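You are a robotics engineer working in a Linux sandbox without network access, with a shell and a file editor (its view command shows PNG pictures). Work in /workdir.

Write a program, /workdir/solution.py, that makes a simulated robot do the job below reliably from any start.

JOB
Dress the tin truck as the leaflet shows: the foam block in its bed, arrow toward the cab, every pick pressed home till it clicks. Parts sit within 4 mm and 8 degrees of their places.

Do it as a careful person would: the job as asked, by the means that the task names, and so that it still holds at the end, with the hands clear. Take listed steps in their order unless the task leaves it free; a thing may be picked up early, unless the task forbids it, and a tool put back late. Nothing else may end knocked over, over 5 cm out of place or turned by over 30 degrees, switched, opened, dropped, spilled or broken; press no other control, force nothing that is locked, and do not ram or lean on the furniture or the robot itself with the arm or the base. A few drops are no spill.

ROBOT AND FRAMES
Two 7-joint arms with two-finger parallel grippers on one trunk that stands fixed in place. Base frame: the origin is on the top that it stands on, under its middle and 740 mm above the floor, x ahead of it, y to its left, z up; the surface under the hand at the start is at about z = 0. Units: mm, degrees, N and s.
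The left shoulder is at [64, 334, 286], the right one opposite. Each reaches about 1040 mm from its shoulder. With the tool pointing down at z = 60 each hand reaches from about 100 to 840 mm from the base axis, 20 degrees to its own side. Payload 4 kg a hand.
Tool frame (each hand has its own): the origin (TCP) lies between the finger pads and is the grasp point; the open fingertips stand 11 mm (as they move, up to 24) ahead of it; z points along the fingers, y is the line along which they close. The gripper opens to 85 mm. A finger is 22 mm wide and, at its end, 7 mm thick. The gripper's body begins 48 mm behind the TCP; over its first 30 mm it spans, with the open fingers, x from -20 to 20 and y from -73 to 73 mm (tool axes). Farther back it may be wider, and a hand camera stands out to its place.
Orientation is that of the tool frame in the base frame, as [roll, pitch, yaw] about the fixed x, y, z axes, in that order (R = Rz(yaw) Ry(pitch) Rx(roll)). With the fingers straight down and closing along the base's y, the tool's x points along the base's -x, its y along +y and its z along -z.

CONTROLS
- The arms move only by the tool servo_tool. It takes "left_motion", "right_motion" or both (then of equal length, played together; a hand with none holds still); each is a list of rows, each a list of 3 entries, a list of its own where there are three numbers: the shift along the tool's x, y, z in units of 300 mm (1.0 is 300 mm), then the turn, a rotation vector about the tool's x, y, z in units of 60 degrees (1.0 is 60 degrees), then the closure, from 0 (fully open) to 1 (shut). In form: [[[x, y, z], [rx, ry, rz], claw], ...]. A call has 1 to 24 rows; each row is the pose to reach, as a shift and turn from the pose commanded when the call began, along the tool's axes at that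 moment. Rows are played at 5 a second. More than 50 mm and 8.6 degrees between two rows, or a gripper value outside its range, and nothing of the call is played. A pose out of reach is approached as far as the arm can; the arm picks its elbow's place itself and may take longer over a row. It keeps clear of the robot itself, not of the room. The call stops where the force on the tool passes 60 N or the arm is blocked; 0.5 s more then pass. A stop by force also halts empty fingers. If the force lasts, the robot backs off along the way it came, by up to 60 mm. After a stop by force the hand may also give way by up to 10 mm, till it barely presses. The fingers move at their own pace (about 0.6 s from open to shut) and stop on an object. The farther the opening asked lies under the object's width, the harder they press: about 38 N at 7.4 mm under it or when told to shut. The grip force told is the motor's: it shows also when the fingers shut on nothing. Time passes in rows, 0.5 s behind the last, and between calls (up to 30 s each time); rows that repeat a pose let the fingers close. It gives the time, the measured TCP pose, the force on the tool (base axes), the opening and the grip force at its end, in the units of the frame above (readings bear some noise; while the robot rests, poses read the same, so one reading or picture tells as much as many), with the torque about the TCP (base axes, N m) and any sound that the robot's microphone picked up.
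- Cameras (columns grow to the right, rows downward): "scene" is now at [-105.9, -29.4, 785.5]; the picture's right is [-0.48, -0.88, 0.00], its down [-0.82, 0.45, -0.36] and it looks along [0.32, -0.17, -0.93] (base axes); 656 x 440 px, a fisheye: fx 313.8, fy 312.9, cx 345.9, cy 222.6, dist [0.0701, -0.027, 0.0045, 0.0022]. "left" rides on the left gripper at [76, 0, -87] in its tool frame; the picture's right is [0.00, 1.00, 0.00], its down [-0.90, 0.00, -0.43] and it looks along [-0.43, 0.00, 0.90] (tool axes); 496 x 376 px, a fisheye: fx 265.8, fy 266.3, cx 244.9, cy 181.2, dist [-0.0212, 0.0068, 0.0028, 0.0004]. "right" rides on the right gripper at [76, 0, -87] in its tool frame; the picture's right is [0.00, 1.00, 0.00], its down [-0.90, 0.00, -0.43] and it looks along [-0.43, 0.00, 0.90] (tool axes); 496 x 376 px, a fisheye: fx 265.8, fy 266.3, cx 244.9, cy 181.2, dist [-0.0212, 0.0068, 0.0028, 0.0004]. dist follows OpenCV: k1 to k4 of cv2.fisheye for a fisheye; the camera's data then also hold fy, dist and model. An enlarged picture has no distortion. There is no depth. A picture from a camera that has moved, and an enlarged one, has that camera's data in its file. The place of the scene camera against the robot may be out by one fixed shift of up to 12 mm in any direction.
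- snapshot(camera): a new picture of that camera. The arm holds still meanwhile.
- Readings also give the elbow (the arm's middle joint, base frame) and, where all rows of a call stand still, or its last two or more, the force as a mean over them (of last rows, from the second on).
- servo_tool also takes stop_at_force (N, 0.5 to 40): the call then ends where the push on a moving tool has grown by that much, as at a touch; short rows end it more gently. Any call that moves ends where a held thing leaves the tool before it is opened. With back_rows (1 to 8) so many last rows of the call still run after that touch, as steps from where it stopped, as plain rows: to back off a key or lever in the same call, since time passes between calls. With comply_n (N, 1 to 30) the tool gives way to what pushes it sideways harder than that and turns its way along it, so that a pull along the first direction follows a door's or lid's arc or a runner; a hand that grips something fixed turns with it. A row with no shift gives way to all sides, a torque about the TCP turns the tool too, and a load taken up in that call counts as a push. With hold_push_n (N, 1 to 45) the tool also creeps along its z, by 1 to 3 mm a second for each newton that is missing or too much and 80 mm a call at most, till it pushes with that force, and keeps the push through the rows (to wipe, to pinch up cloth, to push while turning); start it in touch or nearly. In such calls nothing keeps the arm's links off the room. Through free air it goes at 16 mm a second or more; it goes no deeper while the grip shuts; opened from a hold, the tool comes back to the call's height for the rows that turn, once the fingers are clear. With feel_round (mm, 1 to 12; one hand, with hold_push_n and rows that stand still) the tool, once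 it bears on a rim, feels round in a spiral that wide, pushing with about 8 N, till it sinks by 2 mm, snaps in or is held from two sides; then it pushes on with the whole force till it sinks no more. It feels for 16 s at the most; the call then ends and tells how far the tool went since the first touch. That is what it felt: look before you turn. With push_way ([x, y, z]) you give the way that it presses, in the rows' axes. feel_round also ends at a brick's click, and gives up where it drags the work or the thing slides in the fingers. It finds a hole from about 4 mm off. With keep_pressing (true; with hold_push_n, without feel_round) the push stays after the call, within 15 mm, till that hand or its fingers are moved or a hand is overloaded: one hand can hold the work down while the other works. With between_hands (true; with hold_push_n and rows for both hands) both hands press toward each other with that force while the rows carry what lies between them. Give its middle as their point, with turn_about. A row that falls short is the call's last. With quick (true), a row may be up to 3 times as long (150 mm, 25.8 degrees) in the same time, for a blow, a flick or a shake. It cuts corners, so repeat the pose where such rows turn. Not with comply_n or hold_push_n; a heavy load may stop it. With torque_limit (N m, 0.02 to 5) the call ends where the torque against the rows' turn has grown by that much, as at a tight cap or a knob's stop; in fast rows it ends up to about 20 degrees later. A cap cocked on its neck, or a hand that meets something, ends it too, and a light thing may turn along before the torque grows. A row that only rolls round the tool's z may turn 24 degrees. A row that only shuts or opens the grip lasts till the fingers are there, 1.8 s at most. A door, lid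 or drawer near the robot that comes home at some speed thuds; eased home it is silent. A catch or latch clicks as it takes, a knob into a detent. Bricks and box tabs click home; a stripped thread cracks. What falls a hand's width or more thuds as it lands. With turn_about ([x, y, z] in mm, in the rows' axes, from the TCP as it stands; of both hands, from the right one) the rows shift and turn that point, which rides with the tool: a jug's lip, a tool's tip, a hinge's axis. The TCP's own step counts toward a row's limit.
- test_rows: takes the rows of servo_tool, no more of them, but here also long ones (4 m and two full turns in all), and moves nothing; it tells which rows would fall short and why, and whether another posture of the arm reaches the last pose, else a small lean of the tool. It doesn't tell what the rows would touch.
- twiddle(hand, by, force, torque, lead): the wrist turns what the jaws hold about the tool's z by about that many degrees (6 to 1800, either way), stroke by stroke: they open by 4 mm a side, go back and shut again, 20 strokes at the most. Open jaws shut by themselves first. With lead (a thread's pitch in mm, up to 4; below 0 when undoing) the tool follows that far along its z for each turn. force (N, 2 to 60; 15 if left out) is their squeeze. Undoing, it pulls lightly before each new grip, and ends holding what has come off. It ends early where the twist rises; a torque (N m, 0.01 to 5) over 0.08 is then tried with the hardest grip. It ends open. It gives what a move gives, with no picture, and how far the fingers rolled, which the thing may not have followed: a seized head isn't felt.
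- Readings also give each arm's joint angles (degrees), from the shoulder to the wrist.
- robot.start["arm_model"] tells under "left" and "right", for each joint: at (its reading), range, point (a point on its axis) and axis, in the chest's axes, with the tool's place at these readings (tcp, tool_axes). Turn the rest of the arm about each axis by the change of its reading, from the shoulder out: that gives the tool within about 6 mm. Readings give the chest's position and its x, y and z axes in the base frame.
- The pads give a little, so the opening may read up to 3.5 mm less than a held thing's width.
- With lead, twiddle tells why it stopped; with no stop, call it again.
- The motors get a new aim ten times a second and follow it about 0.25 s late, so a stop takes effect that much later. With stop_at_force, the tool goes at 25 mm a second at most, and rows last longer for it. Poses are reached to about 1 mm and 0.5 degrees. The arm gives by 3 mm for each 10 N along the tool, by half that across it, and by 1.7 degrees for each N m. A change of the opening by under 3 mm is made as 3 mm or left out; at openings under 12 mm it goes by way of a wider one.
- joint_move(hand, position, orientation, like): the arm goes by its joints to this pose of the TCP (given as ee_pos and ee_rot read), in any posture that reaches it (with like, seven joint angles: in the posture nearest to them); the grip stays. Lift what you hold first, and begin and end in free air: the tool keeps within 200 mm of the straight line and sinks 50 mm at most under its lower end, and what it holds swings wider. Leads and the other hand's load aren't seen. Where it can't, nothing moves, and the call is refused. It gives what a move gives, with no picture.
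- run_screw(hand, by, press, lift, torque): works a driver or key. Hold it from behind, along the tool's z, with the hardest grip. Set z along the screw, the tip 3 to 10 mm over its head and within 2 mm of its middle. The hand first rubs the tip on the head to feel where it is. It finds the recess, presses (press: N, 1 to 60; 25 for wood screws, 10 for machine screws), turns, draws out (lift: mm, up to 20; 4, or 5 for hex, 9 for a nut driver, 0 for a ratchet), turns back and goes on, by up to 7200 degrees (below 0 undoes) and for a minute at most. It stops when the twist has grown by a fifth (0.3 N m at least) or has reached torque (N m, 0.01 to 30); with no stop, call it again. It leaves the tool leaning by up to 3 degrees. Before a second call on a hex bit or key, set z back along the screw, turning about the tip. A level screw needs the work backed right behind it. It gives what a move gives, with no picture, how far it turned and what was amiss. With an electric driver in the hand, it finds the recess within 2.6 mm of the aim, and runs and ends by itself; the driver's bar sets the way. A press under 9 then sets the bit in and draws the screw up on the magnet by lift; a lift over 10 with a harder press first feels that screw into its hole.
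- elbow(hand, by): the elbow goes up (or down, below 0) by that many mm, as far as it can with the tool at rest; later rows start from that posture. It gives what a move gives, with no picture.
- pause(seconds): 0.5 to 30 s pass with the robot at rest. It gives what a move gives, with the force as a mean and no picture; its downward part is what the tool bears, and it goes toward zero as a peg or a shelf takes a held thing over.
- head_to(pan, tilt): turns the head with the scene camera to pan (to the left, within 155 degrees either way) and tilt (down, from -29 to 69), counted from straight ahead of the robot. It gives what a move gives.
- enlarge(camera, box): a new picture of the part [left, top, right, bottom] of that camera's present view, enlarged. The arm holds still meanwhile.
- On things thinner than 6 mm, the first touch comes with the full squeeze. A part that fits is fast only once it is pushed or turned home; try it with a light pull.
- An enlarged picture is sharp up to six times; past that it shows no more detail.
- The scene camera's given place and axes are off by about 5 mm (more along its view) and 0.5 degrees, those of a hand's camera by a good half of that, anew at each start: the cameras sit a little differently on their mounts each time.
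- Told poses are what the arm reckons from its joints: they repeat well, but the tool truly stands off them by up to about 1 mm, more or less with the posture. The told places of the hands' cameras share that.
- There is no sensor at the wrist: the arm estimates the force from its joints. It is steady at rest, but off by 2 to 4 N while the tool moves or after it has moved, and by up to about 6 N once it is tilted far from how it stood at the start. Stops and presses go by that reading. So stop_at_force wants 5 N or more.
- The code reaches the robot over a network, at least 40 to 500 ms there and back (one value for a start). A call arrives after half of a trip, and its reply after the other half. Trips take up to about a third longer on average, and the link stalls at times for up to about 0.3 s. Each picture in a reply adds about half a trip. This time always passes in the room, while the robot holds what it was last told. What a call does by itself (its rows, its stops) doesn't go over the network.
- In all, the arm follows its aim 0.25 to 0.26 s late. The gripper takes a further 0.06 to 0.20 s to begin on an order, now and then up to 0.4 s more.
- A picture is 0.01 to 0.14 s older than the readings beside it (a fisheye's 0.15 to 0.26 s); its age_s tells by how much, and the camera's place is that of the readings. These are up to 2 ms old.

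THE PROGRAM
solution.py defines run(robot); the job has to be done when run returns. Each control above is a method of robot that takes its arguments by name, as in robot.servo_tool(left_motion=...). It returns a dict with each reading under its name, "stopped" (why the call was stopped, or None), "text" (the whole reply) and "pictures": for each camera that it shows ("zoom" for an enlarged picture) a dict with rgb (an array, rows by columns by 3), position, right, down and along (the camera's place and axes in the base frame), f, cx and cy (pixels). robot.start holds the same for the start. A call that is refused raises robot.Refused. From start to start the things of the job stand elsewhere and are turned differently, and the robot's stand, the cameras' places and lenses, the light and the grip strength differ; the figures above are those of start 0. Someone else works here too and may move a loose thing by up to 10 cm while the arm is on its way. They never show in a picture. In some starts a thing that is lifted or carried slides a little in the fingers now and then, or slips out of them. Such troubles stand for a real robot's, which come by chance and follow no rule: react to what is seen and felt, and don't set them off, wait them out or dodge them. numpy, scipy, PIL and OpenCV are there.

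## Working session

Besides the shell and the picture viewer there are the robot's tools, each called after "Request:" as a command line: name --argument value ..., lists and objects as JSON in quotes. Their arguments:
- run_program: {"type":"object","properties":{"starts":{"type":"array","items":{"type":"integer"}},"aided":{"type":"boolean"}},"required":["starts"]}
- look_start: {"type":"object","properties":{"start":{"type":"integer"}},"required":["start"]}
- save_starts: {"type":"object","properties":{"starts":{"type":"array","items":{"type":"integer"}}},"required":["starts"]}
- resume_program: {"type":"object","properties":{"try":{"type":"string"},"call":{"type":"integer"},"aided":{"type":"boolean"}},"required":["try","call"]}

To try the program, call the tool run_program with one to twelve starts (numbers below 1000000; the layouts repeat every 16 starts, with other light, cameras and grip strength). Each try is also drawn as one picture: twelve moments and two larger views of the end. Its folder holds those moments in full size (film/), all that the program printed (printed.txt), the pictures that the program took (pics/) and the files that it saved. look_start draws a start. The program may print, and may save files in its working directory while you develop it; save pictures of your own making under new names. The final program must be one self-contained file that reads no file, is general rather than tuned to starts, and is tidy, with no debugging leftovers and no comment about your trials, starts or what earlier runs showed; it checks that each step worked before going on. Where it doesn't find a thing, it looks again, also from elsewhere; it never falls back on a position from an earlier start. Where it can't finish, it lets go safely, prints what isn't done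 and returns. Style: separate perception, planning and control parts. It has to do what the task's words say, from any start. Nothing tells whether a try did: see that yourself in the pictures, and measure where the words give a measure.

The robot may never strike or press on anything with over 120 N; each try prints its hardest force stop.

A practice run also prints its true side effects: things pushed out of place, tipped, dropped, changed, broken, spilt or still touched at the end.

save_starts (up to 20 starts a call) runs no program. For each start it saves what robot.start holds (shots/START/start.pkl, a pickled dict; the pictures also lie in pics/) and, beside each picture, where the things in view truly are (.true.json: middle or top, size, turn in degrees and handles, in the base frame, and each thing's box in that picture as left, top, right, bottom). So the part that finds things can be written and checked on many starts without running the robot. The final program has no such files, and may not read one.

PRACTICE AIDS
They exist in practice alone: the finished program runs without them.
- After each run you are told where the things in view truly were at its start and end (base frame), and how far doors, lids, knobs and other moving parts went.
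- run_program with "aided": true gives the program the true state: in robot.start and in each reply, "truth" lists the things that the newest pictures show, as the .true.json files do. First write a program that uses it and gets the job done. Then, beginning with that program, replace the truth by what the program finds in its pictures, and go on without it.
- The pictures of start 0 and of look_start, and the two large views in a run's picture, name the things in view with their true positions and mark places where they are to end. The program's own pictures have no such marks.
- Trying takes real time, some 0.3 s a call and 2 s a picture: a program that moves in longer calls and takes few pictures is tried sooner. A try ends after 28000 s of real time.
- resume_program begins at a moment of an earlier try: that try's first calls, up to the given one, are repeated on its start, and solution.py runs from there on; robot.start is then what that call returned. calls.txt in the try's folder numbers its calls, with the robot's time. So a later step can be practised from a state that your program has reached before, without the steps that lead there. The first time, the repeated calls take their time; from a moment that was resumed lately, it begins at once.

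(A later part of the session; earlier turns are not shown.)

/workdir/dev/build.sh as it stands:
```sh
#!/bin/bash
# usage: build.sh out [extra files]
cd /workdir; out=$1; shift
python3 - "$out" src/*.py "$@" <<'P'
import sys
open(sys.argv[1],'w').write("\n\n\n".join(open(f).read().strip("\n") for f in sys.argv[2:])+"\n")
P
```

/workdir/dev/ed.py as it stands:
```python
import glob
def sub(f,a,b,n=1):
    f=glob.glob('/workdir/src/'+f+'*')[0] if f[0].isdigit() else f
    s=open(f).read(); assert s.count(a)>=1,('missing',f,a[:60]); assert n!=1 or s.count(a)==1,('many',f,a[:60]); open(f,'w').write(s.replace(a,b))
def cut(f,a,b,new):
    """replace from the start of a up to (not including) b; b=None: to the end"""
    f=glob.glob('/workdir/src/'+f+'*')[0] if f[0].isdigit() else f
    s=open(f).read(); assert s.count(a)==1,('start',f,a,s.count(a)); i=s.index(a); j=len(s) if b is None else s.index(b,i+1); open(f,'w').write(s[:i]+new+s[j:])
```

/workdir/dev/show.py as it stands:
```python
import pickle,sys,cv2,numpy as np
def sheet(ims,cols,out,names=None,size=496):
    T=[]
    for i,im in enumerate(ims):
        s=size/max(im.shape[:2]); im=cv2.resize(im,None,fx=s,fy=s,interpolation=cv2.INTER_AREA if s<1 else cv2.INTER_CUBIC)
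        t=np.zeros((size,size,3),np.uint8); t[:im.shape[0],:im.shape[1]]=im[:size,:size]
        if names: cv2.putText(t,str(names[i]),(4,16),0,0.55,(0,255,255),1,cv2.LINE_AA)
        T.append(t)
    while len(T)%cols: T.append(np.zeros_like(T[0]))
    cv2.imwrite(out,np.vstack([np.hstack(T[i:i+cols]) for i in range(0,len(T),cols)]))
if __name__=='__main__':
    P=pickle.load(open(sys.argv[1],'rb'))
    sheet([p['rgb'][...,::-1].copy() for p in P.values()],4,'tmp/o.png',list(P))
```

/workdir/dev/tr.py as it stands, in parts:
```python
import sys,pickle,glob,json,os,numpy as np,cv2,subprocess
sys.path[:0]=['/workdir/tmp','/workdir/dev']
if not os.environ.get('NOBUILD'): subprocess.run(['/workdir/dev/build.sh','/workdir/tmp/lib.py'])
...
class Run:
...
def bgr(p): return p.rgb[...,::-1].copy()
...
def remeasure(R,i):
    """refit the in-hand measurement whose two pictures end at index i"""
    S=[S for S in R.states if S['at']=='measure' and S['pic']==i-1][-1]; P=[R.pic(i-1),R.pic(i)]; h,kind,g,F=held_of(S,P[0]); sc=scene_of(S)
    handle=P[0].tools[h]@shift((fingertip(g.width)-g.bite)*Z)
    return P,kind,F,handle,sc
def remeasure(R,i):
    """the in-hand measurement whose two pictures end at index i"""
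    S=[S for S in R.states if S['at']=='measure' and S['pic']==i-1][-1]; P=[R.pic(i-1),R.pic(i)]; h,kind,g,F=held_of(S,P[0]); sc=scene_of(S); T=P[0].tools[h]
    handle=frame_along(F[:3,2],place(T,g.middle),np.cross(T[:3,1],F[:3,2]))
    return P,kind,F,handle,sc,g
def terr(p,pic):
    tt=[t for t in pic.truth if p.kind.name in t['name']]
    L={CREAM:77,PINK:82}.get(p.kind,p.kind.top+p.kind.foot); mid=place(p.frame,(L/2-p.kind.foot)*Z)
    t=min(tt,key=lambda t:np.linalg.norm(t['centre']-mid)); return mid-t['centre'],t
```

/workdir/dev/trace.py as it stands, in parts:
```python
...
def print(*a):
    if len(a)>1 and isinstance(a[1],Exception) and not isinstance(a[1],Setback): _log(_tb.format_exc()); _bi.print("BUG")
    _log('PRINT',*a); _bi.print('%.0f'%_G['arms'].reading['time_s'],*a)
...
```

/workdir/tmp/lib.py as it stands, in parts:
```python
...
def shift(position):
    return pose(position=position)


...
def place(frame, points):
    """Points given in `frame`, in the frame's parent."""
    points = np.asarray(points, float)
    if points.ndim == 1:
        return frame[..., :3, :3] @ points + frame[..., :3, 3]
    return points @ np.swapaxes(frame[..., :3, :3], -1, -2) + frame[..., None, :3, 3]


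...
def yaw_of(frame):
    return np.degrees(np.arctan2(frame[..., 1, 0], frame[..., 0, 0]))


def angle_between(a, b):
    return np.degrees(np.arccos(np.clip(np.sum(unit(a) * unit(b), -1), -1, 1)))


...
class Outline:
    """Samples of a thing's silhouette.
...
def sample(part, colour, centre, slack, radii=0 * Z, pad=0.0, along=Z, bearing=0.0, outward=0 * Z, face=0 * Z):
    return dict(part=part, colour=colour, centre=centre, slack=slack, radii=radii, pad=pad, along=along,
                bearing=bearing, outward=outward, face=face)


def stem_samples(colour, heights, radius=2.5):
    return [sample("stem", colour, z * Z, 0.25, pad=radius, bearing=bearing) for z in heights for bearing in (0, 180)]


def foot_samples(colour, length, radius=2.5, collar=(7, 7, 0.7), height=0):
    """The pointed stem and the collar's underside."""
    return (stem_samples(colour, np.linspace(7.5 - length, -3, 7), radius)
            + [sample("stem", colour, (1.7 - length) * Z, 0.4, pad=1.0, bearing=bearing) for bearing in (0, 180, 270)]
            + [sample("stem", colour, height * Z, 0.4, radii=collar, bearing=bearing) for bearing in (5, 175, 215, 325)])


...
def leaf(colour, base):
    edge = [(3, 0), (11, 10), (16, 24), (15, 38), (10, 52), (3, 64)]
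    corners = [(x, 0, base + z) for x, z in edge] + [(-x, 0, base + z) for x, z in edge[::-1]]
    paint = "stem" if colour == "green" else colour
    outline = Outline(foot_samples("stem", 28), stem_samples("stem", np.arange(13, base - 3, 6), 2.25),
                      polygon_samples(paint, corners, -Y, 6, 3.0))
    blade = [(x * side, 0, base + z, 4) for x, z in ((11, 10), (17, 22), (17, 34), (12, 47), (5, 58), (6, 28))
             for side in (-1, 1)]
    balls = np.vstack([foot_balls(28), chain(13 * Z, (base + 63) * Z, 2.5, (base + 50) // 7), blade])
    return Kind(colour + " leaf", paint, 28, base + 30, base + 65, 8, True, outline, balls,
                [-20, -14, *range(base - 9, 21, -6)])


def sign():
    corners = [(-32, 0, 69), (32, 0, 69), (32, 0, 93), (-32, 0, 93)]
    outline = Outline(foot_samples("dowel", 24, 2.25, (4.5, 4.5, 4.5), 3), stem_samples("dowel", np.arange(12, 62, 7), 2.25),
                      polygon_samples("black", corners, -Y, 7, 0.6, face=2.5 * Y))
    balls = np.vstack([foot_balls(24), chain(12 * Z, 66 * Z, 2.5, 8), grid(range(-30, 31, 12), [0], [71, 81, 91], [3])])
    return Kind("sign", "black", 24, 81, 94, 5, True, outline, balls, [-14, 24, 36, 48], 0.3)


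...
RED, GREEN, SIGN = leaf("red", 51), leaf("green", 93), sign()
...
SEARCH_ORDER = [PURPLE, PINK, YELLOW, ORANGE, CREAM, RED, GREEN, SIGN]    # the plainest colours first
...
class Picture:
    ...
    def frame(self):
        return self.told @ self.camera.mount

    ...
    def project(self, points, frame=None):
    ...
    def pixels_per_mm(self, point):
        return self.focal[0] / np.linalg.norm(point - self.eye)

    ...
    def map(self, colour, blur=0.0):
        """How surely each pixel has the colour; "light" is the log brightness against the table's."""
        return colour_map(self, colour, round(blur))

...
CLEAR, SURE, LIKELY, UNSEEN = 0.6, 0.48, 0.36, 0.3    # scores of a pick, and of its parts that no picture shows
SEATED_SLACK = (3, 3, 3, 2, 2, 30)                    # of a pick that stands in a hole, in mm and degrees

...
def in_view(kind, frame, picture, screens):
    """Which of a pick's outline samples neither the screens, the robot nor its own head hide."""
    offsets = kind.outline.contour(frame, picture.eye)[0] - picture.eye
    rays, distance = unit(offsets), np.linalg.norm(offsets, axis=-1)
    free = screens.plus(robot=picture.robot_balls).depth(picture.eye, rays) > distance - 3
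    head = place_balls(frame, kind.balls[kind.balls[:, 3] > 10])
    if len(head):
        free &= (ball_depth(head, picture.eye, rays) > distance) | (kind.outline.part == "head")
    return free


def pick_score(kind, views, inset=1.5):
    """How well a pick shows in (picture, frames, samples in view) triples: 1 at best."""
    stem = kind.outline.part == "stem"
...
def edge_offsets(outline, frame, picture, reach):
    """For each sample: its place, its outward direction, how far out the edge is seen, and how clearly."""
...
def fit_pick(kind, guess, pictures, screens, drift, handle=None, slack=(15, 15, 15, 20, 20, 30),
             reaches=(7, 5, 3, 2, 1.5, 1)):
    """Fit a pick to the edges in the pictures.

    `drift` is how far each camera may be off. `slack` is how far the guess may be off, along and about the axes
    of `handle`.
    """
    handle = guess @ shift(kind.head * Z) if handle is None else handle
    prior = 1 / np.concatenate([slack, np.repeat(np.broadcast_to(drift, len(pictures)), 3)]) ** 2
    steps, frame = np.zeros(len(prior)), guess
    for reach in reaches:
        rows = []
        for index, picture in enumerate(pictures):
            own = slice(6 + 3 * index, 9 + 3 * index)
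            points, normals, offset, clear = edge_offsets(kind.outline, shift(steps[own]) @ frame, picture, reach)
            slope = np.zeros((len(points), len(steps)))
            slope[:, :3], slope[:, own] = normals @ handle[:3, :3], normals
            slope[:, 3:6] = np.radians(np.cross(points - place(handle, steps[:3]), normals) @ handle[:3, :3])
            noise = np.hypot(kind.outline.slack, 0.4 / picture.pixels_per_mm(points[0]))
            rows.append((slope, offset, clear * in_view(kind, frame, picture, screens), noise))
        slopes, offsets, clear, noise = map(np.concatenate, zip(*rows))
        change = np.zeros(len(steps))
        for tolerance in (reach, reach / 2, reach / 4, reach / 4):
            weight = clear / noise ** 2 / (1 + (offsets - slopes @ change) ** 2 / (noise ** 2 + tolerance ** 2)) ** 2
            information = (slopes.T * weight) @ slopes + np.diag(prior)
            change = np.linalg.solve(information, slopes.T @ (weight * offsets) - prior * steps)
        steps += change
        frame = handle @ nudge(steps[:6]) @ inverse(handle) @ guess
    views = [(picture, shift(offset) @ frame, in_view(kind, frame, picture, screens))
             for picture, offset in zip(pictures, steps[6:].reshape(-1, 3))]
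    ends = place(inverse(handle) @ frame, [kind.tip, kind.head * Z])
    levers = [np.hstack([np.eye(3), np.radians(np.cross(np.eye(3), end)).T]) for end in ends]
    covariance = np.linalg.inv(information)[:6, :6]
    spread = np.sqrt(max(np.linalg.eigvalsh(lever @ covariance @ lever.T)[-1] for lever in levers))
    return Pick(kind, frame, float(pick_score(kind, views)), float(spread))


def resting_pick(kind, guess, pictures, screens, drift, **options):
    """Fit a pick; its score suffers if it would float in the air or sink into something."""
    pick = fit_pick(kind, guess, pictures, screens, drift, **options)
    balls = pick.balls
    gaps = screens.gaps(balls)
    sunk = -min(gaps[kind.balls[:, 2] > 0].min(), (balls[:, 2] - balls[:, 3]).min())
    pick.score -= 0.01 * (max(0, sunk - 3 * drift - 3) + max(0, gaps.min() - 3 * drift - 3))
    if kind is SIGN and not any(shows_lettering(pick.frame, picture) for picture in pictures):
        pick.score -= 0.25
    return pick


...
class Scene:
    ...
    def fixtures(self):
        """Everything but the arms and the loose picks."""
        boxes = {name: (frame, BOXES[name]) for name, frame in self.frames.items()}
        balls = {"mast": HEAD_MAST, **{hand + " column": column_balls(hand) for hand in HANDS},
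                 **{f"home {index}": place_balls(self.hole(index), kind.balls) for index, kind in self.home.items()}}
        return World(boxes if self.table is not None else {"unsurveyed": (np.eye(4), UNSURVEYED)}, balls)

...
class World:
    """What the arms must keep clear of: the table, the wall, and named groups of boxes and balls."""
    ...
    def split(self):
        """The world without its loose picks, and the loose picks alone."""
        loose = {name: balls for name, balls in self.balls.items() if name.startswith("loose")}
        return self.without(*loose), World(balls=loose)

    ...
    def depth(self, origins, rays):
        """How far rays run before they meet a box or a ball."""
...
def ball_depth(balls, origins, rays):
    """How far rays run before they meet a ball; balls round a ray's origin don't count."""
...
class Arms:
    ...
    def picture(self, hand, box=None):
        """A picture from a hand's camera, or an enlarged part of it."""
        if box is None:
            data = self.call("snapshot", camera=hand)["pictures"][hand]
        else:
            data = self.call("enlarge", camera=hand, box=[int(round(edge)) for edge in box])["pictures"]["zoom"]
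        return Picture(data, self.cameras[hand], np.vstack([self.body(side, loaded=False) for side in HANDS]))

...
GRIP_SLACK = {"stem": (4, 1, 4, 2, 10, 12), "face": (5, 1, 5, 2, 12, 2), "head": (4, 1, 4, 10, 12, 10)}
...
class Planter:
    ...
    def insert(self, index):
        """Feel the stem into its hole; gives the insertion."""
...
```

View /workdir/tmp/a.png

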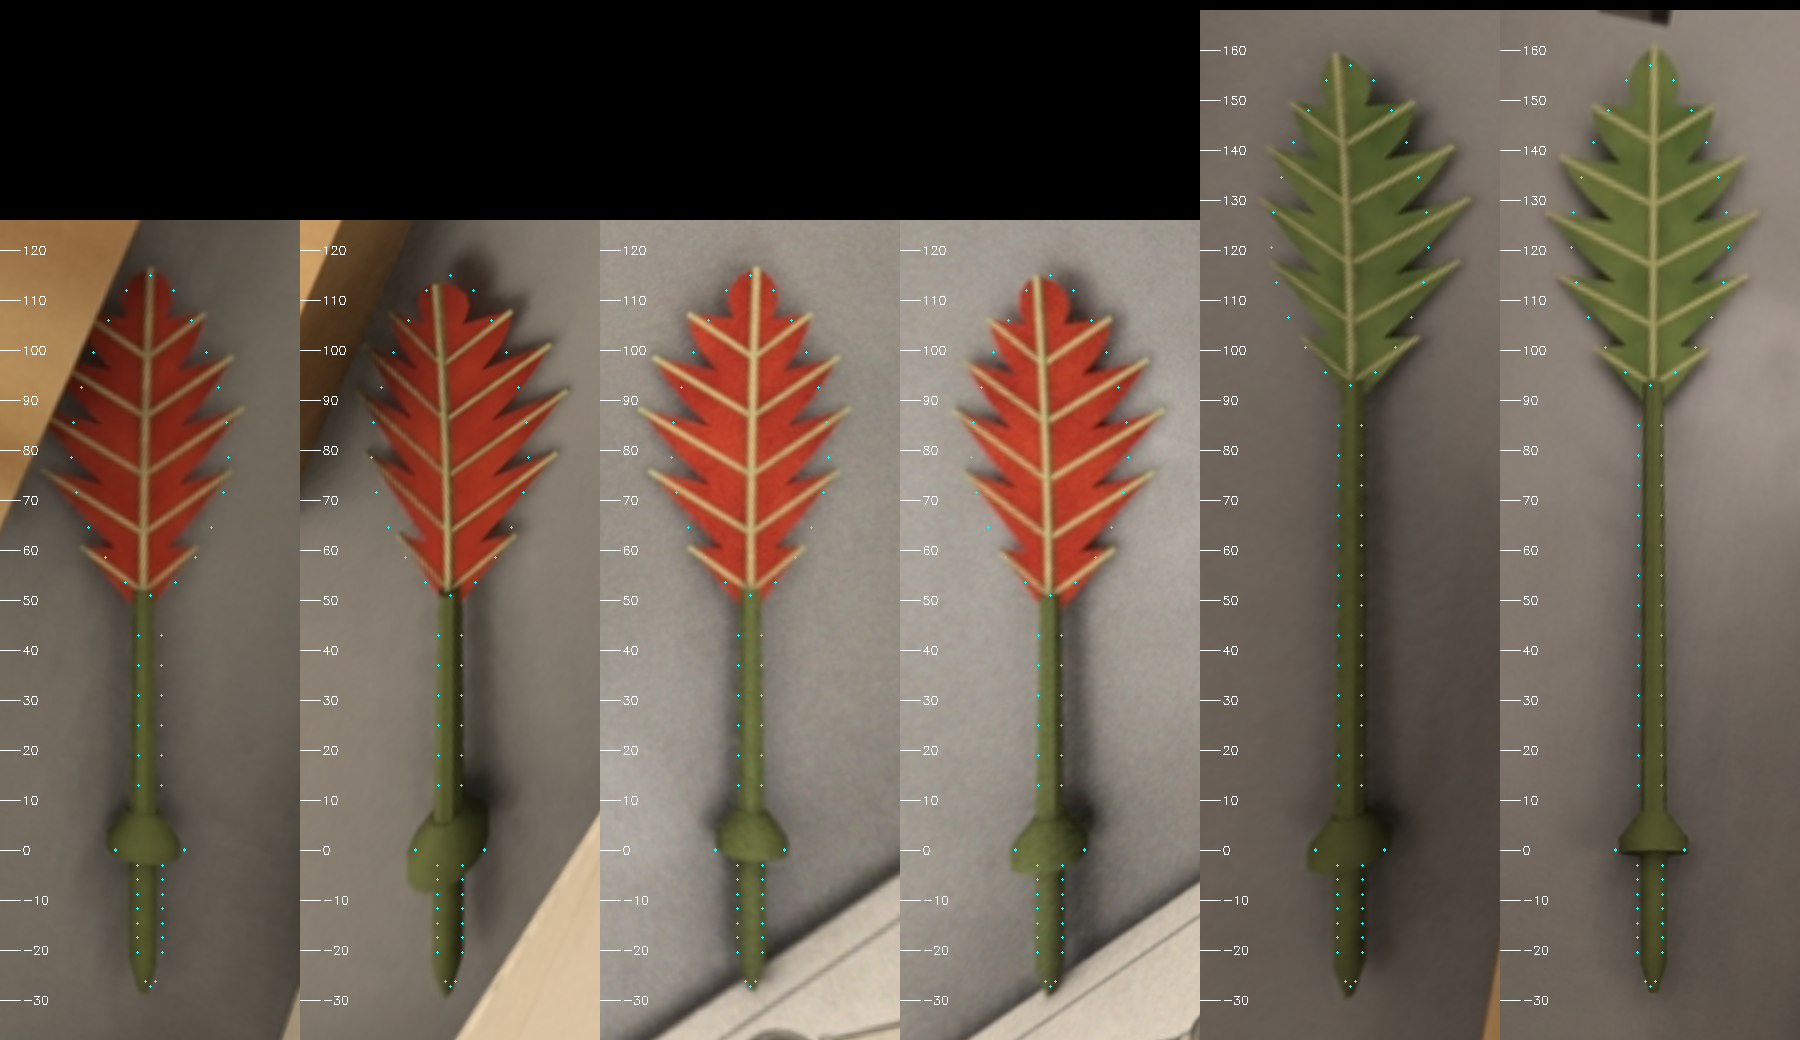

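```bash
cd /workdir && cat > tmp/e.py <<'E'
import sys; sys.path.insert(0,'/workdir/dev')
from ed import *
sub('30','''    edge = [(3, 0), (11, 10), (16, 24), (15, 38), (10, 52), (3, 64)]''','''    edge = [(3, 0), (12, 19), (15.5, 31), (14, 44), (9, 54), (3, 64)]''')
sub('30','''    outline = Outline(foot_samples("stem", 28), stem_samples("stem", np.arange(13, base - 3, 6), 2.25),
                      polygon''','''    cone = [sample("stem", "stem", z * Z, 0.6, radii=(7 - z / 2, 7 - z / 2, 0.3), bearing=bearing)
            for z in (2, 4) for bearing in (27, 153)]
    outline = Outline(foot_samples("stem", 28), cone, stem_samples("stem", np.arange(13, base - 3, 6), 2.25),
                      polygon''')
sub('30','''[-20, -14, *range(base - 9, 21, -6)])''','''[-20, -14, *range(base - 19, 21, -6)])''')
sub('30','''def sign():
''','''SIGN_BOARD = np.array([(-32, 32, -2.5, 2.5, 69, 93.0)])


def sign():
''')
sub('44','''        free &= (ball_depth(head, picture.eye, rays) > distance) | (kind.outline.part == "head")
    return free''','''        free &= (ball_depth(head, picture.eye, rays) > distance) | (kind.outline.part == "head")
    if kind is SIGN:
        free &= (World({"board": (frame, SIGN_BOARD)}).depth(picture.eye, rays) > distance) | (kind.outline.part == "head")
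    if kind.flat:
        free &= (np.abs(rays @ frame[:3, 1]) > EDGE_ON) | (kind.outline.part == "stem")
    return free''')
sub('44','''SEATED_SLACK = (3, 3, 3, 2, 2, 30)  ''','''EDGE_ON = 0.25                                        # the sine of the angle under which a flat head shows no face
SEATED_SLACK = (3, 3, 3, 2, 2, 30)  ''')
sub('44','''def resting_pick(kind''','''def best_fit(fitted, kind, guess):
    """The best of the fits from several starts along the stem: a flat pick has few edges that run across it."""
    fits = [fitted(guess @ shift(step * Z)) for step in ((0, -5, 5, -10, 10) if kind.flat else (0,))]
    return max(fits, key=lambda fit: fit.score - 0.001 * np.linalg.norm(fit.frame[:3, 3] - guess[:3, 3]))


def resting_pick(kind''')
E
python tmp/e.py
cat > tmp/ih.py <<'E'
import sys,time; sys.path.insert(0,"/workdir/dev")
from tr import *
for n in map(int,sys.argv[1:]):
    R=Run(n); last=None
    for S in R.states:
        if S['at']!='measure' or not SEARCH_ORDER[S['held'][1]].flat or S['pic']==last: continue
        last=S['pic']; i=S['pic']+1
        if i>=len(R.meta): continue
        P,kind,F,handle,sc,g=remeasure(R,i); t0=time.time()
        fitted=lambda F: fit_pick(kind,F,P,sc.fixtures(),(0.2,1.0),handle,GRIP_SLACK[g.part])
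        a=fitted(F); f=best_fit(fitted,kind,F); e,t=terr(f,P[1])
        print(n,i,kind.name[:5],g.part,'%.2f'%a.score,terr(a,P[1])[0]@a.frame[:3,:3],'| %.2f sp%.1f'%(f.score,f.spread),e@f.frame[:3,:3],'dt%.0f'%(angle_between(f.frame[:3,2],Z)-t['tilt']),'dy%.0f'%((yaw_of(f.frame)-t['yaw']+90)%180-90),'%.1fs'%(time.time()-t0))
E
export OMP_NUM_THREADS=1; python tmp/ih.py 40 42 46 41
```

```text
40 100 red l stem 0.64 [ 0.3  1.7 -0.2] | 0.65 sp1.4 [0.2 1.9 1.4] dt-1 dy6 0.2s
40 103 red l face 0.57 [-0.2  0.2  3.3] | 0.57 sp1.1 [-0.3  0.2  3.9] dt-2 dy-4 0.1s
40 106 red l face 0.60 [-0.9  0.5  2.3] | 0.60 sp1.1 [-0.9  0.5  2.3] dt-1 dy-2 0.1s
40 111 red l stem 0.40 [ 0.5 -0.2  1.1] | 0.43 sp1.8 [ 0.6 -0.3  5.8] dt-1 dy-3 0.1s
40 113 red l stem 0.42 [ 1.  -0.8  1.5] | 0.43 sp2.2 [ 1.2 -0.7  6.4] dt-1 dy-5 0.1s
40 115 red l stem 0.41 [ 0.2 -0.1  1. ] | 0.42 sp2.3 [ 0.3 -0.1  3.4] dt-0 dy-4 0.1s
40 117 red l stem 0.41 [ 0.   1.9 -0.8] | 0.41 sp2.3 [0.  2.  4.4] dt-0 dy-4 0.1s
40 119 red l stem 0.42 [-1.   3.4  2.2] | 0.42 sp2.3 [-1.   3.4  2.2] dt1 dy-6 0.1s
40 121 red l stem 0.42 [ 0.6 -0.9  2.6] | 0.43 sp2.3 [ 0.4 -0.5  1. ] dt1 dy-3 0.2s
40 123 red l stem 0.41 [ 1.9 -1.7  2.4] | 0.41 sp1.4 [ 1.7 -1.4  2.1] dt0 dy-7 0.1s
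40 125 red l stem 0.40 [ 2.  -1.8  3.2] | 0.41 sp2.1 [ 1.8 -1.5  1.4] dt0 dy-7 0.1s
40 127 red l stem 0.41 [ 1.4 -0.9  3.2] | 0.44 sp2.3 [ 1.8 -1.1  6.6] dt1 dy-4 0.1s
40 129 red l stem 0.41 [ 1.  -0.   2.3] | 0.43 sp2.2 [1.  0.2 5.8] dt-1 dy-6 0.1s
40 131 red l stem 0.42 [ 0.3 -0.6  0.9] | 0.43 sp2.2 [ 0.3 -0.5  6.3] dt-1 dy-8 0.2s
42 118 red l stem 0.48 [-0.6 -0.5  0.3] | 0.48 sp1.1 [-0.6 -0.4  0.1] dt-0 dy-0 0.2s
42 121 red l face 0.53 [ 0.6 -0.1  0.6] | 0.54 sp1.2 [-0.1  1.2  0.3] dt0 dy-0 0.2s
42 248 green stem 0.47 [-0.7 -1.1  1.4] | 0.47 sp1.0 [-0.5 -0.9  0.4] dt0 dy2 0.2s
42 261 green face 0.50 [-1.9 -0.2  0.8] | 0.50 sp1.9 [-1.4  0.   0.3] dt-1 dy1 0.2s
42 264 green face 0.48 [-2.5 -0.2  1.2] | 0.48 sp2.2 [-2.6 -0.3  1.7] dt-1 dy2 0.2s
42 266 green face 0.61 [-1.7 -0.6  0.5] | 0.62 sp1.2 [-1.6 -0.6 -0.1] dt1 dy2 0.2s
42 268 green stem 0.39 [-0.8 -0.1  1.2] | 0.46 sp3.2 [ 0.6 -0.9 -6.1] dt-0 dy21 0.2s
42 275 green face 0.63 [-0.2 -0.4  1.5] | 0.63 sp1.1 [-0.4 -0.5  1.8] dt0 dy-1 0.2s
42 280 green stem 0.55 [-0.7  0.2  0.4] | 0.56 sp1.1 [-0.7  0.4 -0.2] dt1 dy0 0.2s
42 283 green face 0.50 [-0.3  0.3  0.9] | 0.50 sp1.4 [-0.3  0.3  0.9] dt-0 dy0 0.2s
42 494 red l stem 0.47 [-1.8 -0.   2.5] | 0.48 sp1.2 [-1.8  0.1  1.8] dt-0 dy28 0.2s
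42 496 red l stem 0.43 [-0.9 -0.3  2.6] | 0.43 sp2.4 [-0.9 -0.3  2.6] dt-0 dy7 0.2s
46 124 red l stem 0.52 [-0.6  0.7  1.8] | 0.52 sp1.1 [-0.7  0.7  2.2] dt-1 dy-9 0.1s
46 127 red l face 0.58 [-1.1  1.2  2.2] | 0.58 sp1.3 [-1.2  1.2  2.6] dt-0 dy0 0.1s
46 147 green stem 0.63 [-0.6  0.3  3.6] | 0.64 sp1.4 [-1.3  0.5  1.8] dt-0 dy2 0.1s
46 150 green face 0.61 [-1.  -0.6  2. ] | 0.61 sp1.1 [-1.1 -0.6  2.2] dt-1 dy2 0.2s
46 156 green face 0.60 [-0.   0.7  2.1] | 0.61 sp1.5 [-0.5  0.7  1.6] dt-0 dy-0 0.2s
41 47 green face 0.39 [-12.2   7.6   7.1] | 0.59 sp1.2 [ 1.1 -1.4  1.4] dt-0 dy1 0.1s
41 58 green stem 0.57 [-1.9 -0.2  4.7] | 0.65 sp1.6 [-1.5 -0.   2.2] dt-1 dy-0 0.1s
41 61 green face 0.66 [-0.9  0.7  4.2] | 0.66 sp1.1 [-0.9  0.7  4.2] dt-0 dy2 0.1s
41 330 red l stem 0.58 [-1.9 -0.6  0.8] | 0.61 sp1.7 [-1.4 -0.8 -2.1] dt0 dy-6 0.1s
41 333 red l face 0.59 [0.5 0.7 3.1] | 0.59 sp1.3 [0.5 0.7 3.1] dt-1 dy-2 0.2s
41 336 red l face 0.58 [1.4 1.  3.7] | 0.60 sp1.3 [1.  1.  2.7] dt-2 dy-1 0.2s
41 339 red l face 0.52 [3.4 1.4 6.6] | 0.54 sp1.6 [2.8 1.4 5. ] dt-0 dy0 0.1s
41 342 red l face 0.60 [0.5 0.6 6.7] | 0.60 sp1.3 [0.5 0.6 6.7] dt0 dy-1 0.1s
41 345 red l face 0.54 [ 0.8 -0.5  5.2] | 0.54 sp1.1 [ 0.7 -0.5  4.7] dt-1 dy-1 0.1s
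```

```bash
cd /workdir && cat > tmp/v.py <<'E'
import sys; sys.path.insert(0,"/workdir/dev")
from tr import *
ims=[]
for n,i in ((40,103),(46,150),(46,127)):
    R=Run(n); P,kind,F,handle,sc,g=remeasure(R,i)
    f=best_fit(lambda F:fit_pick(kind,F,P,sc.fixtures(),(0.2,1.0),handle,GRIP_SLACK[g.part]),kind,F); print(f.score,terr(f,P[1])[0])
    for p in P:
        pts,nr,off,cl=edge_offsets(kind.outline,f.frame,p,1); ax=nr@f.frame[:3,2]; v=in_view(kind,f.frame,p,sc.fixtures())
        print([('%d:%.0f a%.1f o%.1f c%.1f'%(k,kind.outline.centre[k,2],ax[k],off[k],cl[k])) for k in range(25) if abs(ax[k])>.15 and v[k]])
        im=outline(bgr(p),p,kind,f.frame,sc.fixtures()); u=p.project(place(f.frame,-10*Z)).astype(int); s=int(30*p.pixels_per_mm(f.tip)); 
        ims.append(cv2.getRectSubPix(im,(2*s,2*s),tuple(map(float,u)))); ims.append(cv2.getRectSubPix(cv2.cvtColor((p.map('stem')*255).astype('u1'),8),(2*s,2*s),tuple(map(float,u))))
sheet([cv2.resize(i,(400,400)) for i in ims],4,'/workdir/tmp/a.png',size=400)
E
export OMP_NUM_THREADS=1; python tmp/v.py
```

```text
0.5714853216994155 [-0.  -0.2  4. ]
['16:-26 a-0.6 o-3.1 c0.0', '19:0 a-0.4 o-0.3 c1.0', '20:0 a-0.4 o-1.0 c1.0', '21:2 a0.3 o-0.3 c1.0', '22:2 a0.3 o0.5 c1.0', '23:4 a0.3 o-0.2 c1.0', '24:4 a0.3 o0.6 c1.0']
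['16:-26 a-0.9 o3.3 c0.0', '19:0 a-0.5 o-2.4 c0.1', '20:0 a-0.5 o0.6 c1.0', '21:2 a0.4 o-0.5 c1.0', '22:2 a0.4 o-1.8 c0.9', '23:4 a0.4 o-1.0 c1.0', '24:4 a0.4 o-2.2 c0.7']
0.6097040697025587 [-0.8  1.1  2.1]
['16:-26 a-0.4 o0.8 c1.0', '19:0 a-0.2 o-0.0 c1.0', '20:0 a-0.2 o0.1 c1.0', '21:2 a0.2 o0.1 c1.0', '22:2 a0.2 o-0.0 c1.0', '23:4 a0.2 o0.5 c1.0', '24:4 a0.2 o0.2 c1.0']
['16:-26 a-0.7 o0.3 c1.0', '19:0 a-0.5 o0.2 c1.0', '20:0 a-0.5 o-0.5 c1.0', '21:2 a0.4 o-0.3 c1.0', '22:2 a0.4 o0.4 c1.0', '23:4 a0.4 o-0.6 c1.0', '24:4 a0.4 o0.1 c1.0']
0.5812552054187853 [1.  1.3 2.7]
['16:-26 a-0.4 o0.9 c1.0', '19:0 a-0.3 o0.2 c1.0', '20:0 a-0.3 o0.1 c1.0', '21:2 a0.2 o-0.0 c1.0', '22:2 a0.2 o0.2 c1.0', '23:4 a0.2 o0.3 c1.0', '24:4 a0.2 o0.4 c1.0']
['16:-26 a-0.9 o2.1 c1.0', '19:0 a-0.6 o-0.9 c1.0', '20:0 a-0.6 o0.2 c1.0', '21:2 a0.4 o0.3 c1.0', '22:2 a0.4 o-0.3 c1.0', '23:4 a0.4 o-0.3 c1.0', '24:4 a0.4 o-0.8 c1.0']
```

View /workdir/tmp/a.png

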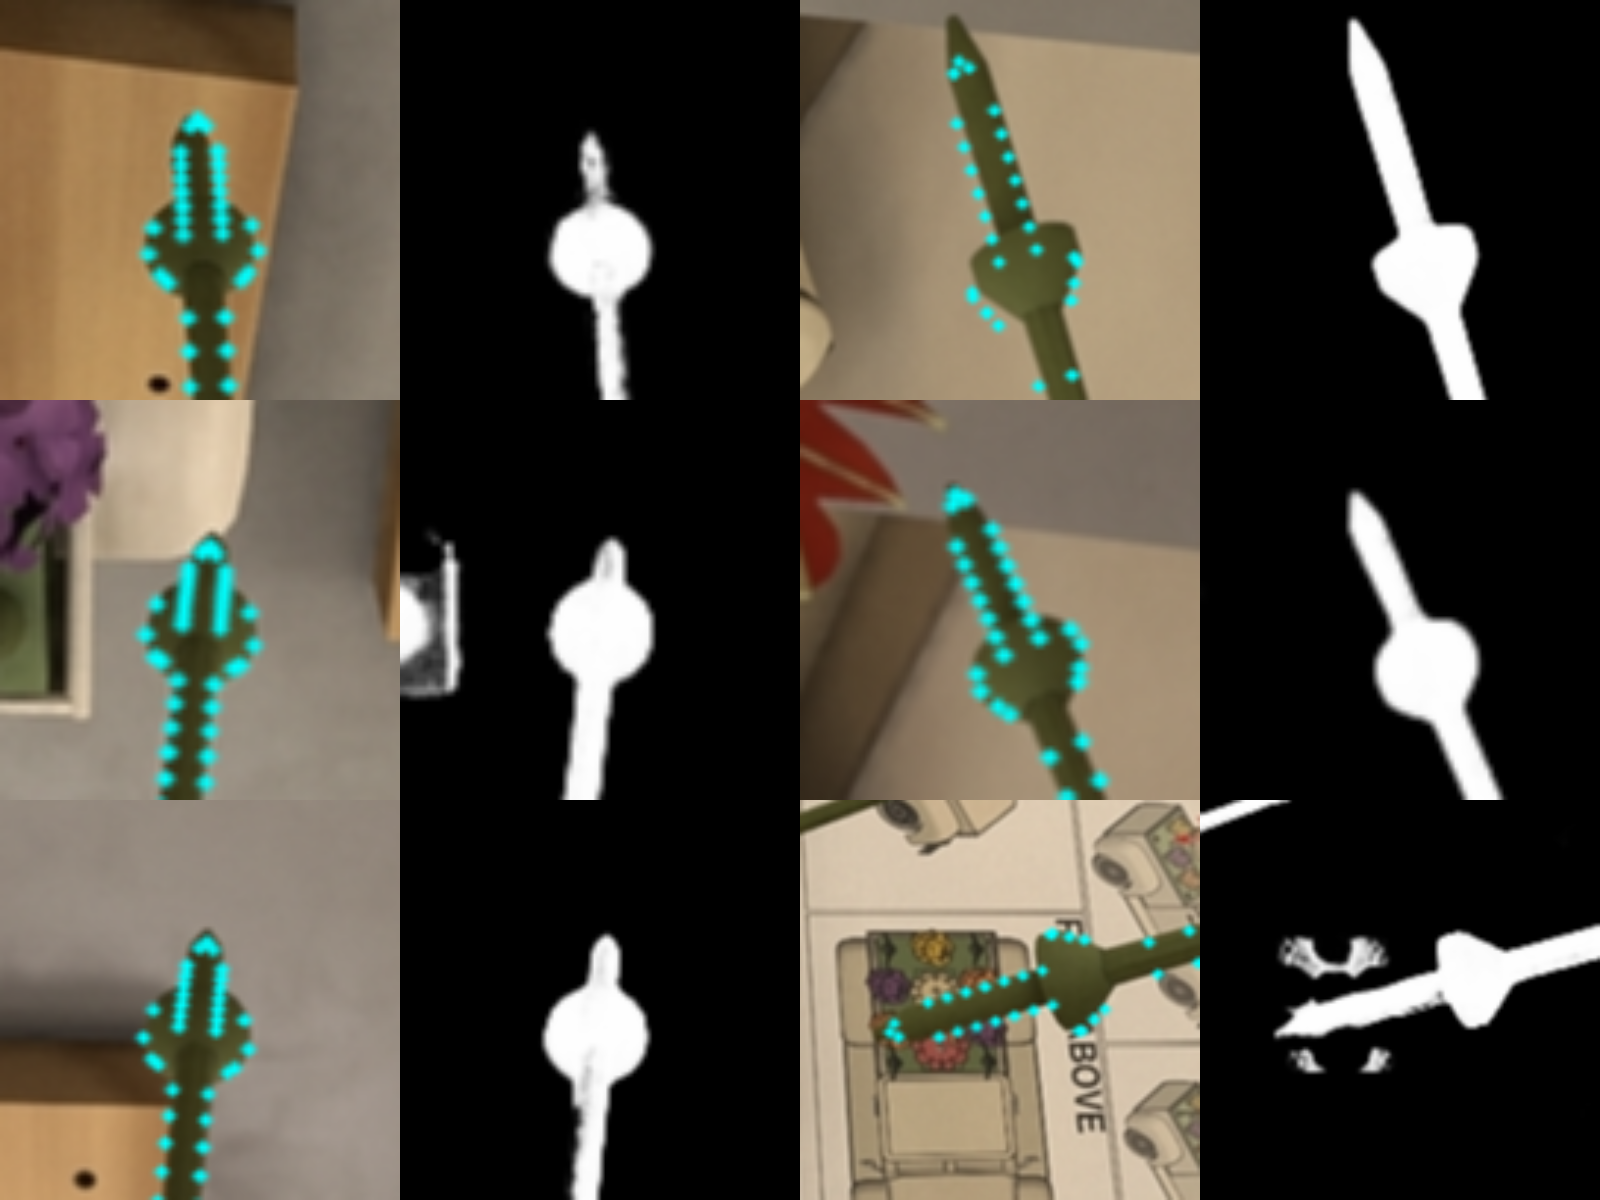

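```bash
cd /workdir && cat > tmp/ih.py <<'E'
import sys,time; sys.path.insert(0,"/workdir/dev")
from tr import *
rows={}
for n in map(int,sys.argv[2:]):
    R=Run(n); last=None
    for S in R.states:
        if S['at']!='measure' or S['pic']==last: continue
        last=S['pic']; i=S['pic']+1
        if i>=len(R.meta) or (n==40 and i>112) or (n==42 and i>400): continue
        P,kind,F,handle,sc,g=remeasure(R,i)
        fitted=lambda F: fit_pick(kind,F,P,sc.fixtures(),(0.2,float(os.environ.get('D',1))),handle,GRIP_SLACK[g.part])
        f=best_fit(fitted,kind,F); e,t=terr(f,P[1]); e=e@f.frame[:3,:3]; dt=angle_between(f.frame[:3,2],Z)-t['tilt']
        rows.setdefault((kind.flat,g.part,'pump' in kind.name),[]).append([np.hypot(*e[:2]),e[2],dt,f.score])
        if sys.argv[1]=='v' and kind.flat: print(n,i,kind.name[:5],g.part,'%.2f sp%.1f'%(f.score,f.spread),e,'dt%.0f'%dt,'dy%.0f'%((yaw_of(f.frame)-t['yaw']+90)%180-90))
np.set_printoptions(precision=2)
for k,v in rows.items(): v=np.array(v); print(k,len(v),'mean',v.mean(0),'sd',v.std(0),'max',np.abs(v[:,:3]).max(0),'minscore %.2f'%v[:,3].min())
E
export OMP_NUM_THREADS=1; python tmp/ih.py q 40 42 46
cat > tmp/e.py <<'E'
import sys; sys.path.insert(0,'/workdir/dev')
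from ed import *
sub('44','''    of `handle`.
    """''','''    of `handle`. Each picture may also show the stem and the head somewhat swollen or shrunk.
    """''')
sub('44','''    prior = 1 / np.concatenate([slack, np.repeat(np.broadcast_to(drift, len(pictures)), 3)]) ** 2
''','''    prior = 1 / np.concatenate([slack, *([off, off, off, *SWELLING] for off in np.broadcast_to(drift, len(pictures)))]) ** 2
    parts = kind.outline.part[:, None] == ["stem", "head"]
''')
sub('44','''            own = slice(6 + 3 * index, 9 + 3 * index)
''','''            own, swell = np.split(6 + 5 * index + np.arange(5), [3])
''')
sub('44','''            slope[:, :3], slope[:, own] = normals @ handle[:3, :3], normals
''','''            slope[:, :3], slope[:, own], slope[:, swell] = normals @ handle[:3, :3], normals, parts
''')
sub('44','''rows.append((slope, offset, clear''','''rows.append((slope, offset - parts @ steps[swell], clear''')
sub('44','''steps[6:].reshape(-1, 3))]''','''steps[6:].reshape(-1, 5)[:, :3])]''')
sub('44','''SEATED_SLACK = (3, 3, 3, 2, 2, 30)  ''','''SWELLING = (0.5, 1.5)                                 # how far the colours' edges may lie off a stem's and a head's
SEATED_SLACK = (3, 3, 3, 2, 2, 30)  ''')
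sub('44','''fit.score - 0.001 *''','''fit.score - 0.004 *''')
E
python tmp/e.py; python tmp/ih.py q 40 42 46; D=0.6 python tmp/ih.py v 40 42 46
```

```text
(False, 'stem', False) 14 mean [ 1.29 -0.35 -1.01  0.61] sd [0.81 1.02 1.12 0.03] max [2.91 1.59 3.42] minscore 0.56
(False, 'head', False) 15 mean [ 0.86 -0.56 -0.04  0.73] sd [0.72 0.86 0.44 0.03] max [2.81 1.98 0.99] minscore 0.65
(False, 'head', True) 8 mean [ 0.72 -0.47 -0.27  0.64] sd [0.36 0.79 0.84 0.09] max [1.26 1.84 1.31] minscore 0.54
(False, 'stem', True) 2 mean [ 1.12 -0.51 -1.06  0.66] sd [0.6  0.06 0.38 0.09] max [1.72 0.57 1.44] minscore 0.57
(True, 'stem', False) 8 mean [ 1.07  0.68 -0.19  0.53] sd [0.38 3.1  0.49 0.08] max [1.88 6.08 0.86] minscore 0.43
(True, 'face', False) 11 mean [ 1.2   1.61 -0.49  0.57] sd [0.63 1.14 0.77 0.05] max [2.61 3.94 2.21] minscore 0.48
(False, 'stem', False) 14 mean [ 1.15 -0.53 -0.93  0.62] sd [0.64 0.97 1.26 0.03] max [2.54 2.07 3.27] minscore 0.57
(False, 'head', False) 15 mean [ 0.87 -0.73  0.28  0.73] sd [0.67 0.81 0.92 0.04] max [2.8  2.01 3.34] minscore 0.62
(False, 'head', True) 8 mean [ 0.85 -0.61 -0.18  0.64] sd [0.28 0.81 0.64 0.09] max [1.27 2.03 1.32] minscore 0.55
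(False, 'stem', True) 2 mean [1.58 0.34 4.54 0.7 ] sd [0.31 0.46 5.03 0.06] max [1.89 0.79 9.57] minscore 0.64
(True, 'stem', False) 8 mean [ 0.76  0.75 -0.19  0.53] sd [0.25 1.67 0.47 0.08] max [1.04 2.78 0.98] minscore 0.42
(True, 'face', False) 11 mean [ 1.39  1.11 -0.31  0.57] sd [0.66 1.1  0.4  0.05] max [2.56 3.68 1.16] minscore 0.49
40 100 red l stem 0.68 sp1.0 [-0.1  0.5 -2.4] dt-0 dy6
40 103 red l face 0.59 sp0.8 [ 0.7 -0.2  2.6] dt-1 dy-4
40 106 red l face 0.61 sp0.7 [0.1 0.3 2.3] dt-1 dy-2
40 111 red l stem 0.44 sp2.0 [-0.3 -0.2  5.1] dt-0 dy-4
42 118 red l stem 0.48 sp0.7 [-0.3 -0.8  0.4] dt-0 dy-0
42 121 red l face 0.55 sp0.8 [-0.5  1.   1.2] dt-0 dy-0
42 248 green stem 0.47 sp0.7 [-0.4 -1.   0.8] dt0 dy1
42 261 green face 0.51 sp1.5 [-2.2 -0.1  0.2] dt-0 dy1
42 264 green face 0.49 sp2.0 [-2.  -0.3  1.2] dt-1 dy2
42 266 green face 0.62 sp0.9 [-1.2 -0.6  0.2] dt1 dy1
42 268 green stem 0.49 sp2.6 [ 0.3 -0.7 -4.3] dt-0 dy15
42 275 green face 0.63 sp0.8 [-1.4 -0.4  0.3] dt0 dy-1
42 280 green stem 0.55 sp0.8 [-0.6  0.3  0.3] dt1 dy0
42 283 green face 0.49 sp1.2 [1.1 0.4 0.2] dt-0 dy0
46 124 red l stem 0.52 sp0.8 [-0.6  0.6  1.2] dt-1 dy-8
46 127 red l face 0.58 sp0.9 [-1.1  1.7  1.7] dt-1 dy0
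46 147 green stem 0.64 sp1.1 [-0.9  0.6  3.7] dt-0 dy2
46 150 green face 0.62 sp0.8 [-0.4 -0.9  0.8] dt-0 dy2
46 156 green face 0.61 sp1.0 [1.4 0.4 1.6] dt-0 dy-1
(False, 'stem', False) 14 mean [ 1.12 -0.4  -0.83  0.62] sd [0.65 1.03 1.22 0.03] max [2.6  2.19 2.67] minscore 0.57
(False, 'head', False) 15 mean [ 0.93 -0.66  0.25  0.73] sd [0.7  0.81 0.91 0.04] max [2.8  1.99 3.27] minscore 0.62
(False, 'head', True) 8 mean [ 0.94 -0.61 -0.07  0.65] sd [0.29 0.81 0.73 0.09] max [1.32 2.07 1.51] minscore 0.55
(False, 'stem', True) 2 mean [1.62 0.17 4.43 0.7 ] sd [0.17 0.4  5.04 0.06] max [1.79 0.57 9.47] minscore 0.64
(True, 'stem', False) 8 mean [ 0.77  0.6  -0.1   0.53] sd [0.23 2.83 0.43 0.08] max [1.12 5.12 0.8 ] minscore 0.44
(True, 'face', False) 11 mean [ 1.34  1.12 -0.35  0.57] sd [0.56 0.82 0.39 0.05] max [2.2  2.6  0.99] minscore 0.49
```

```bash
cd /workdir && export OMP_NUM_THREADS=1; for v in "0.5, 0.01" "0.25, 0.5" "0.01, 1.5"; do sed -i -E "s/^SWELLING = \([0-9., ]+\)/SWELLING = ($v)/" src/44_picks.py; echo $v; D=0.7 python tmp/ih.py q 40 42 46; done
```

```text
0.5, 0.01
(False, 'stem', False) 14 mean [ 1.21 -0.55 -1.14  0.62] sd [0.66 0.98 1.39 0.02] max [2.74 2.17 3.98] minscore 0.57
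(False, 'head', False) 15 mean [ 0.92 -0.69  0.23  0.73] sd [0.76 0.83 0.9  0.04] max [2.82 2.02 3.38] minscore 0.62
(False, 'head', True) 8 mean [ 0.85 -0.53 -0.13  0.65] sd [0.3  0.81 0.71 0.1 ] max [1.21 2.09 1.33] minscore 0.55
(False, 'stem', True) 2 mean [ 1.24 -0.88 -0.75  0.67] sd [0.44 0.09 0.35 0.09] max [1.69 0.97 1.1 ] minscore 0.58
(True, 'stem', False) 8 mean [ 0.71  1.71 -0.16  0.53] sd [0.27 2.41 0.45 0.08] max [1.15 5.31 0.73] minscore 0.45
(True, 'face', False) 11 mean [ 1.35  1.16 -0.31  0.57] sd [0.56 0.96 0.37 0.05] max [2.29 3.37 1.02] minscore 0.49
0.25, 0.5
(False, 'stem', False) 14 mean [ 1.27 -0.46 -1.    0.62] sd [0.65 1.08 1.16 0.03] max [2.49 2.06 3.06] minscore 0.55
(False, 'head', False) 15 mean [ 0.91 -0.68  0.27  0.73] sd [0.74 0.83 1.05 0.04] max [2.81 2.   4.  ] minscore 0.62
(False, 'head', True) 8 mean [ 0.86 -0.52 -0.1   0.65] sd [0.3  0.87 0.68 0.1 ] max [1.18 2.12 1.33] minscore 0.55
(False, 'stem', True) 2 mean [ 1.4  -0.71 -0.3   0.67] sd [0.4  0.45 0.41 0.09] max [1.8  1.16 0.71] minscore 0.58
(True, 'stem', False) 8 mean [ 0.68  1.52 -0.09  0.54] sd [0.29 1.93 0.53 0.08] max [1.04 4.96 1.05] minscore 0.43
(True, 'face', False) 11 mean [ 1.26  1.14 -0.32  0.57] sd [0.6  0.9  0.39 0.05] max [2.26 3.17 1.06] minscore 0.49
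0.01, 1.5
(False, 'stem', False) 14 mean [ 1.35 -0.33 -1.42  0.61] sd [0.81 1.01 1.28 0.03] max [2.95 1.64 3.77] minscore 0.56
(False, 'head', False) 15 mean [ 0.84 -0.49 -0.01  0.73] sd [0.66 0.81 0.36 0.03] max [2.77 1.83 0.76] minscore 0.65
(False, 'head', True) 8 mean [ 0.83 -0.52 -0.3   0.65] sd [0.29 0.73 0.86 0.1 ] max [1.17 1.94 1.49] minscore 0.54
(False, 'stem', True) 2 mean [ 1.27 -0.37 -0.55  0.66] sd [0.63 0.27 0.08 0.09] max [1.9  0.64 0.63] minscore 0.57
(True, 'stem', False) 8 mean [ 0.88 -0.22 -0.16  0.53] sd [0.26 2.17 0.49 0.08] max [1.28 5.31 0.9 ] minscore 0.42
(True, 'face', False) 11 mean [ 1.13  1.66 -0.38  0.57] sd [0.65 0.97 0.95 0.05] max [2.6  3.41 2.48] minscore 0.48
```

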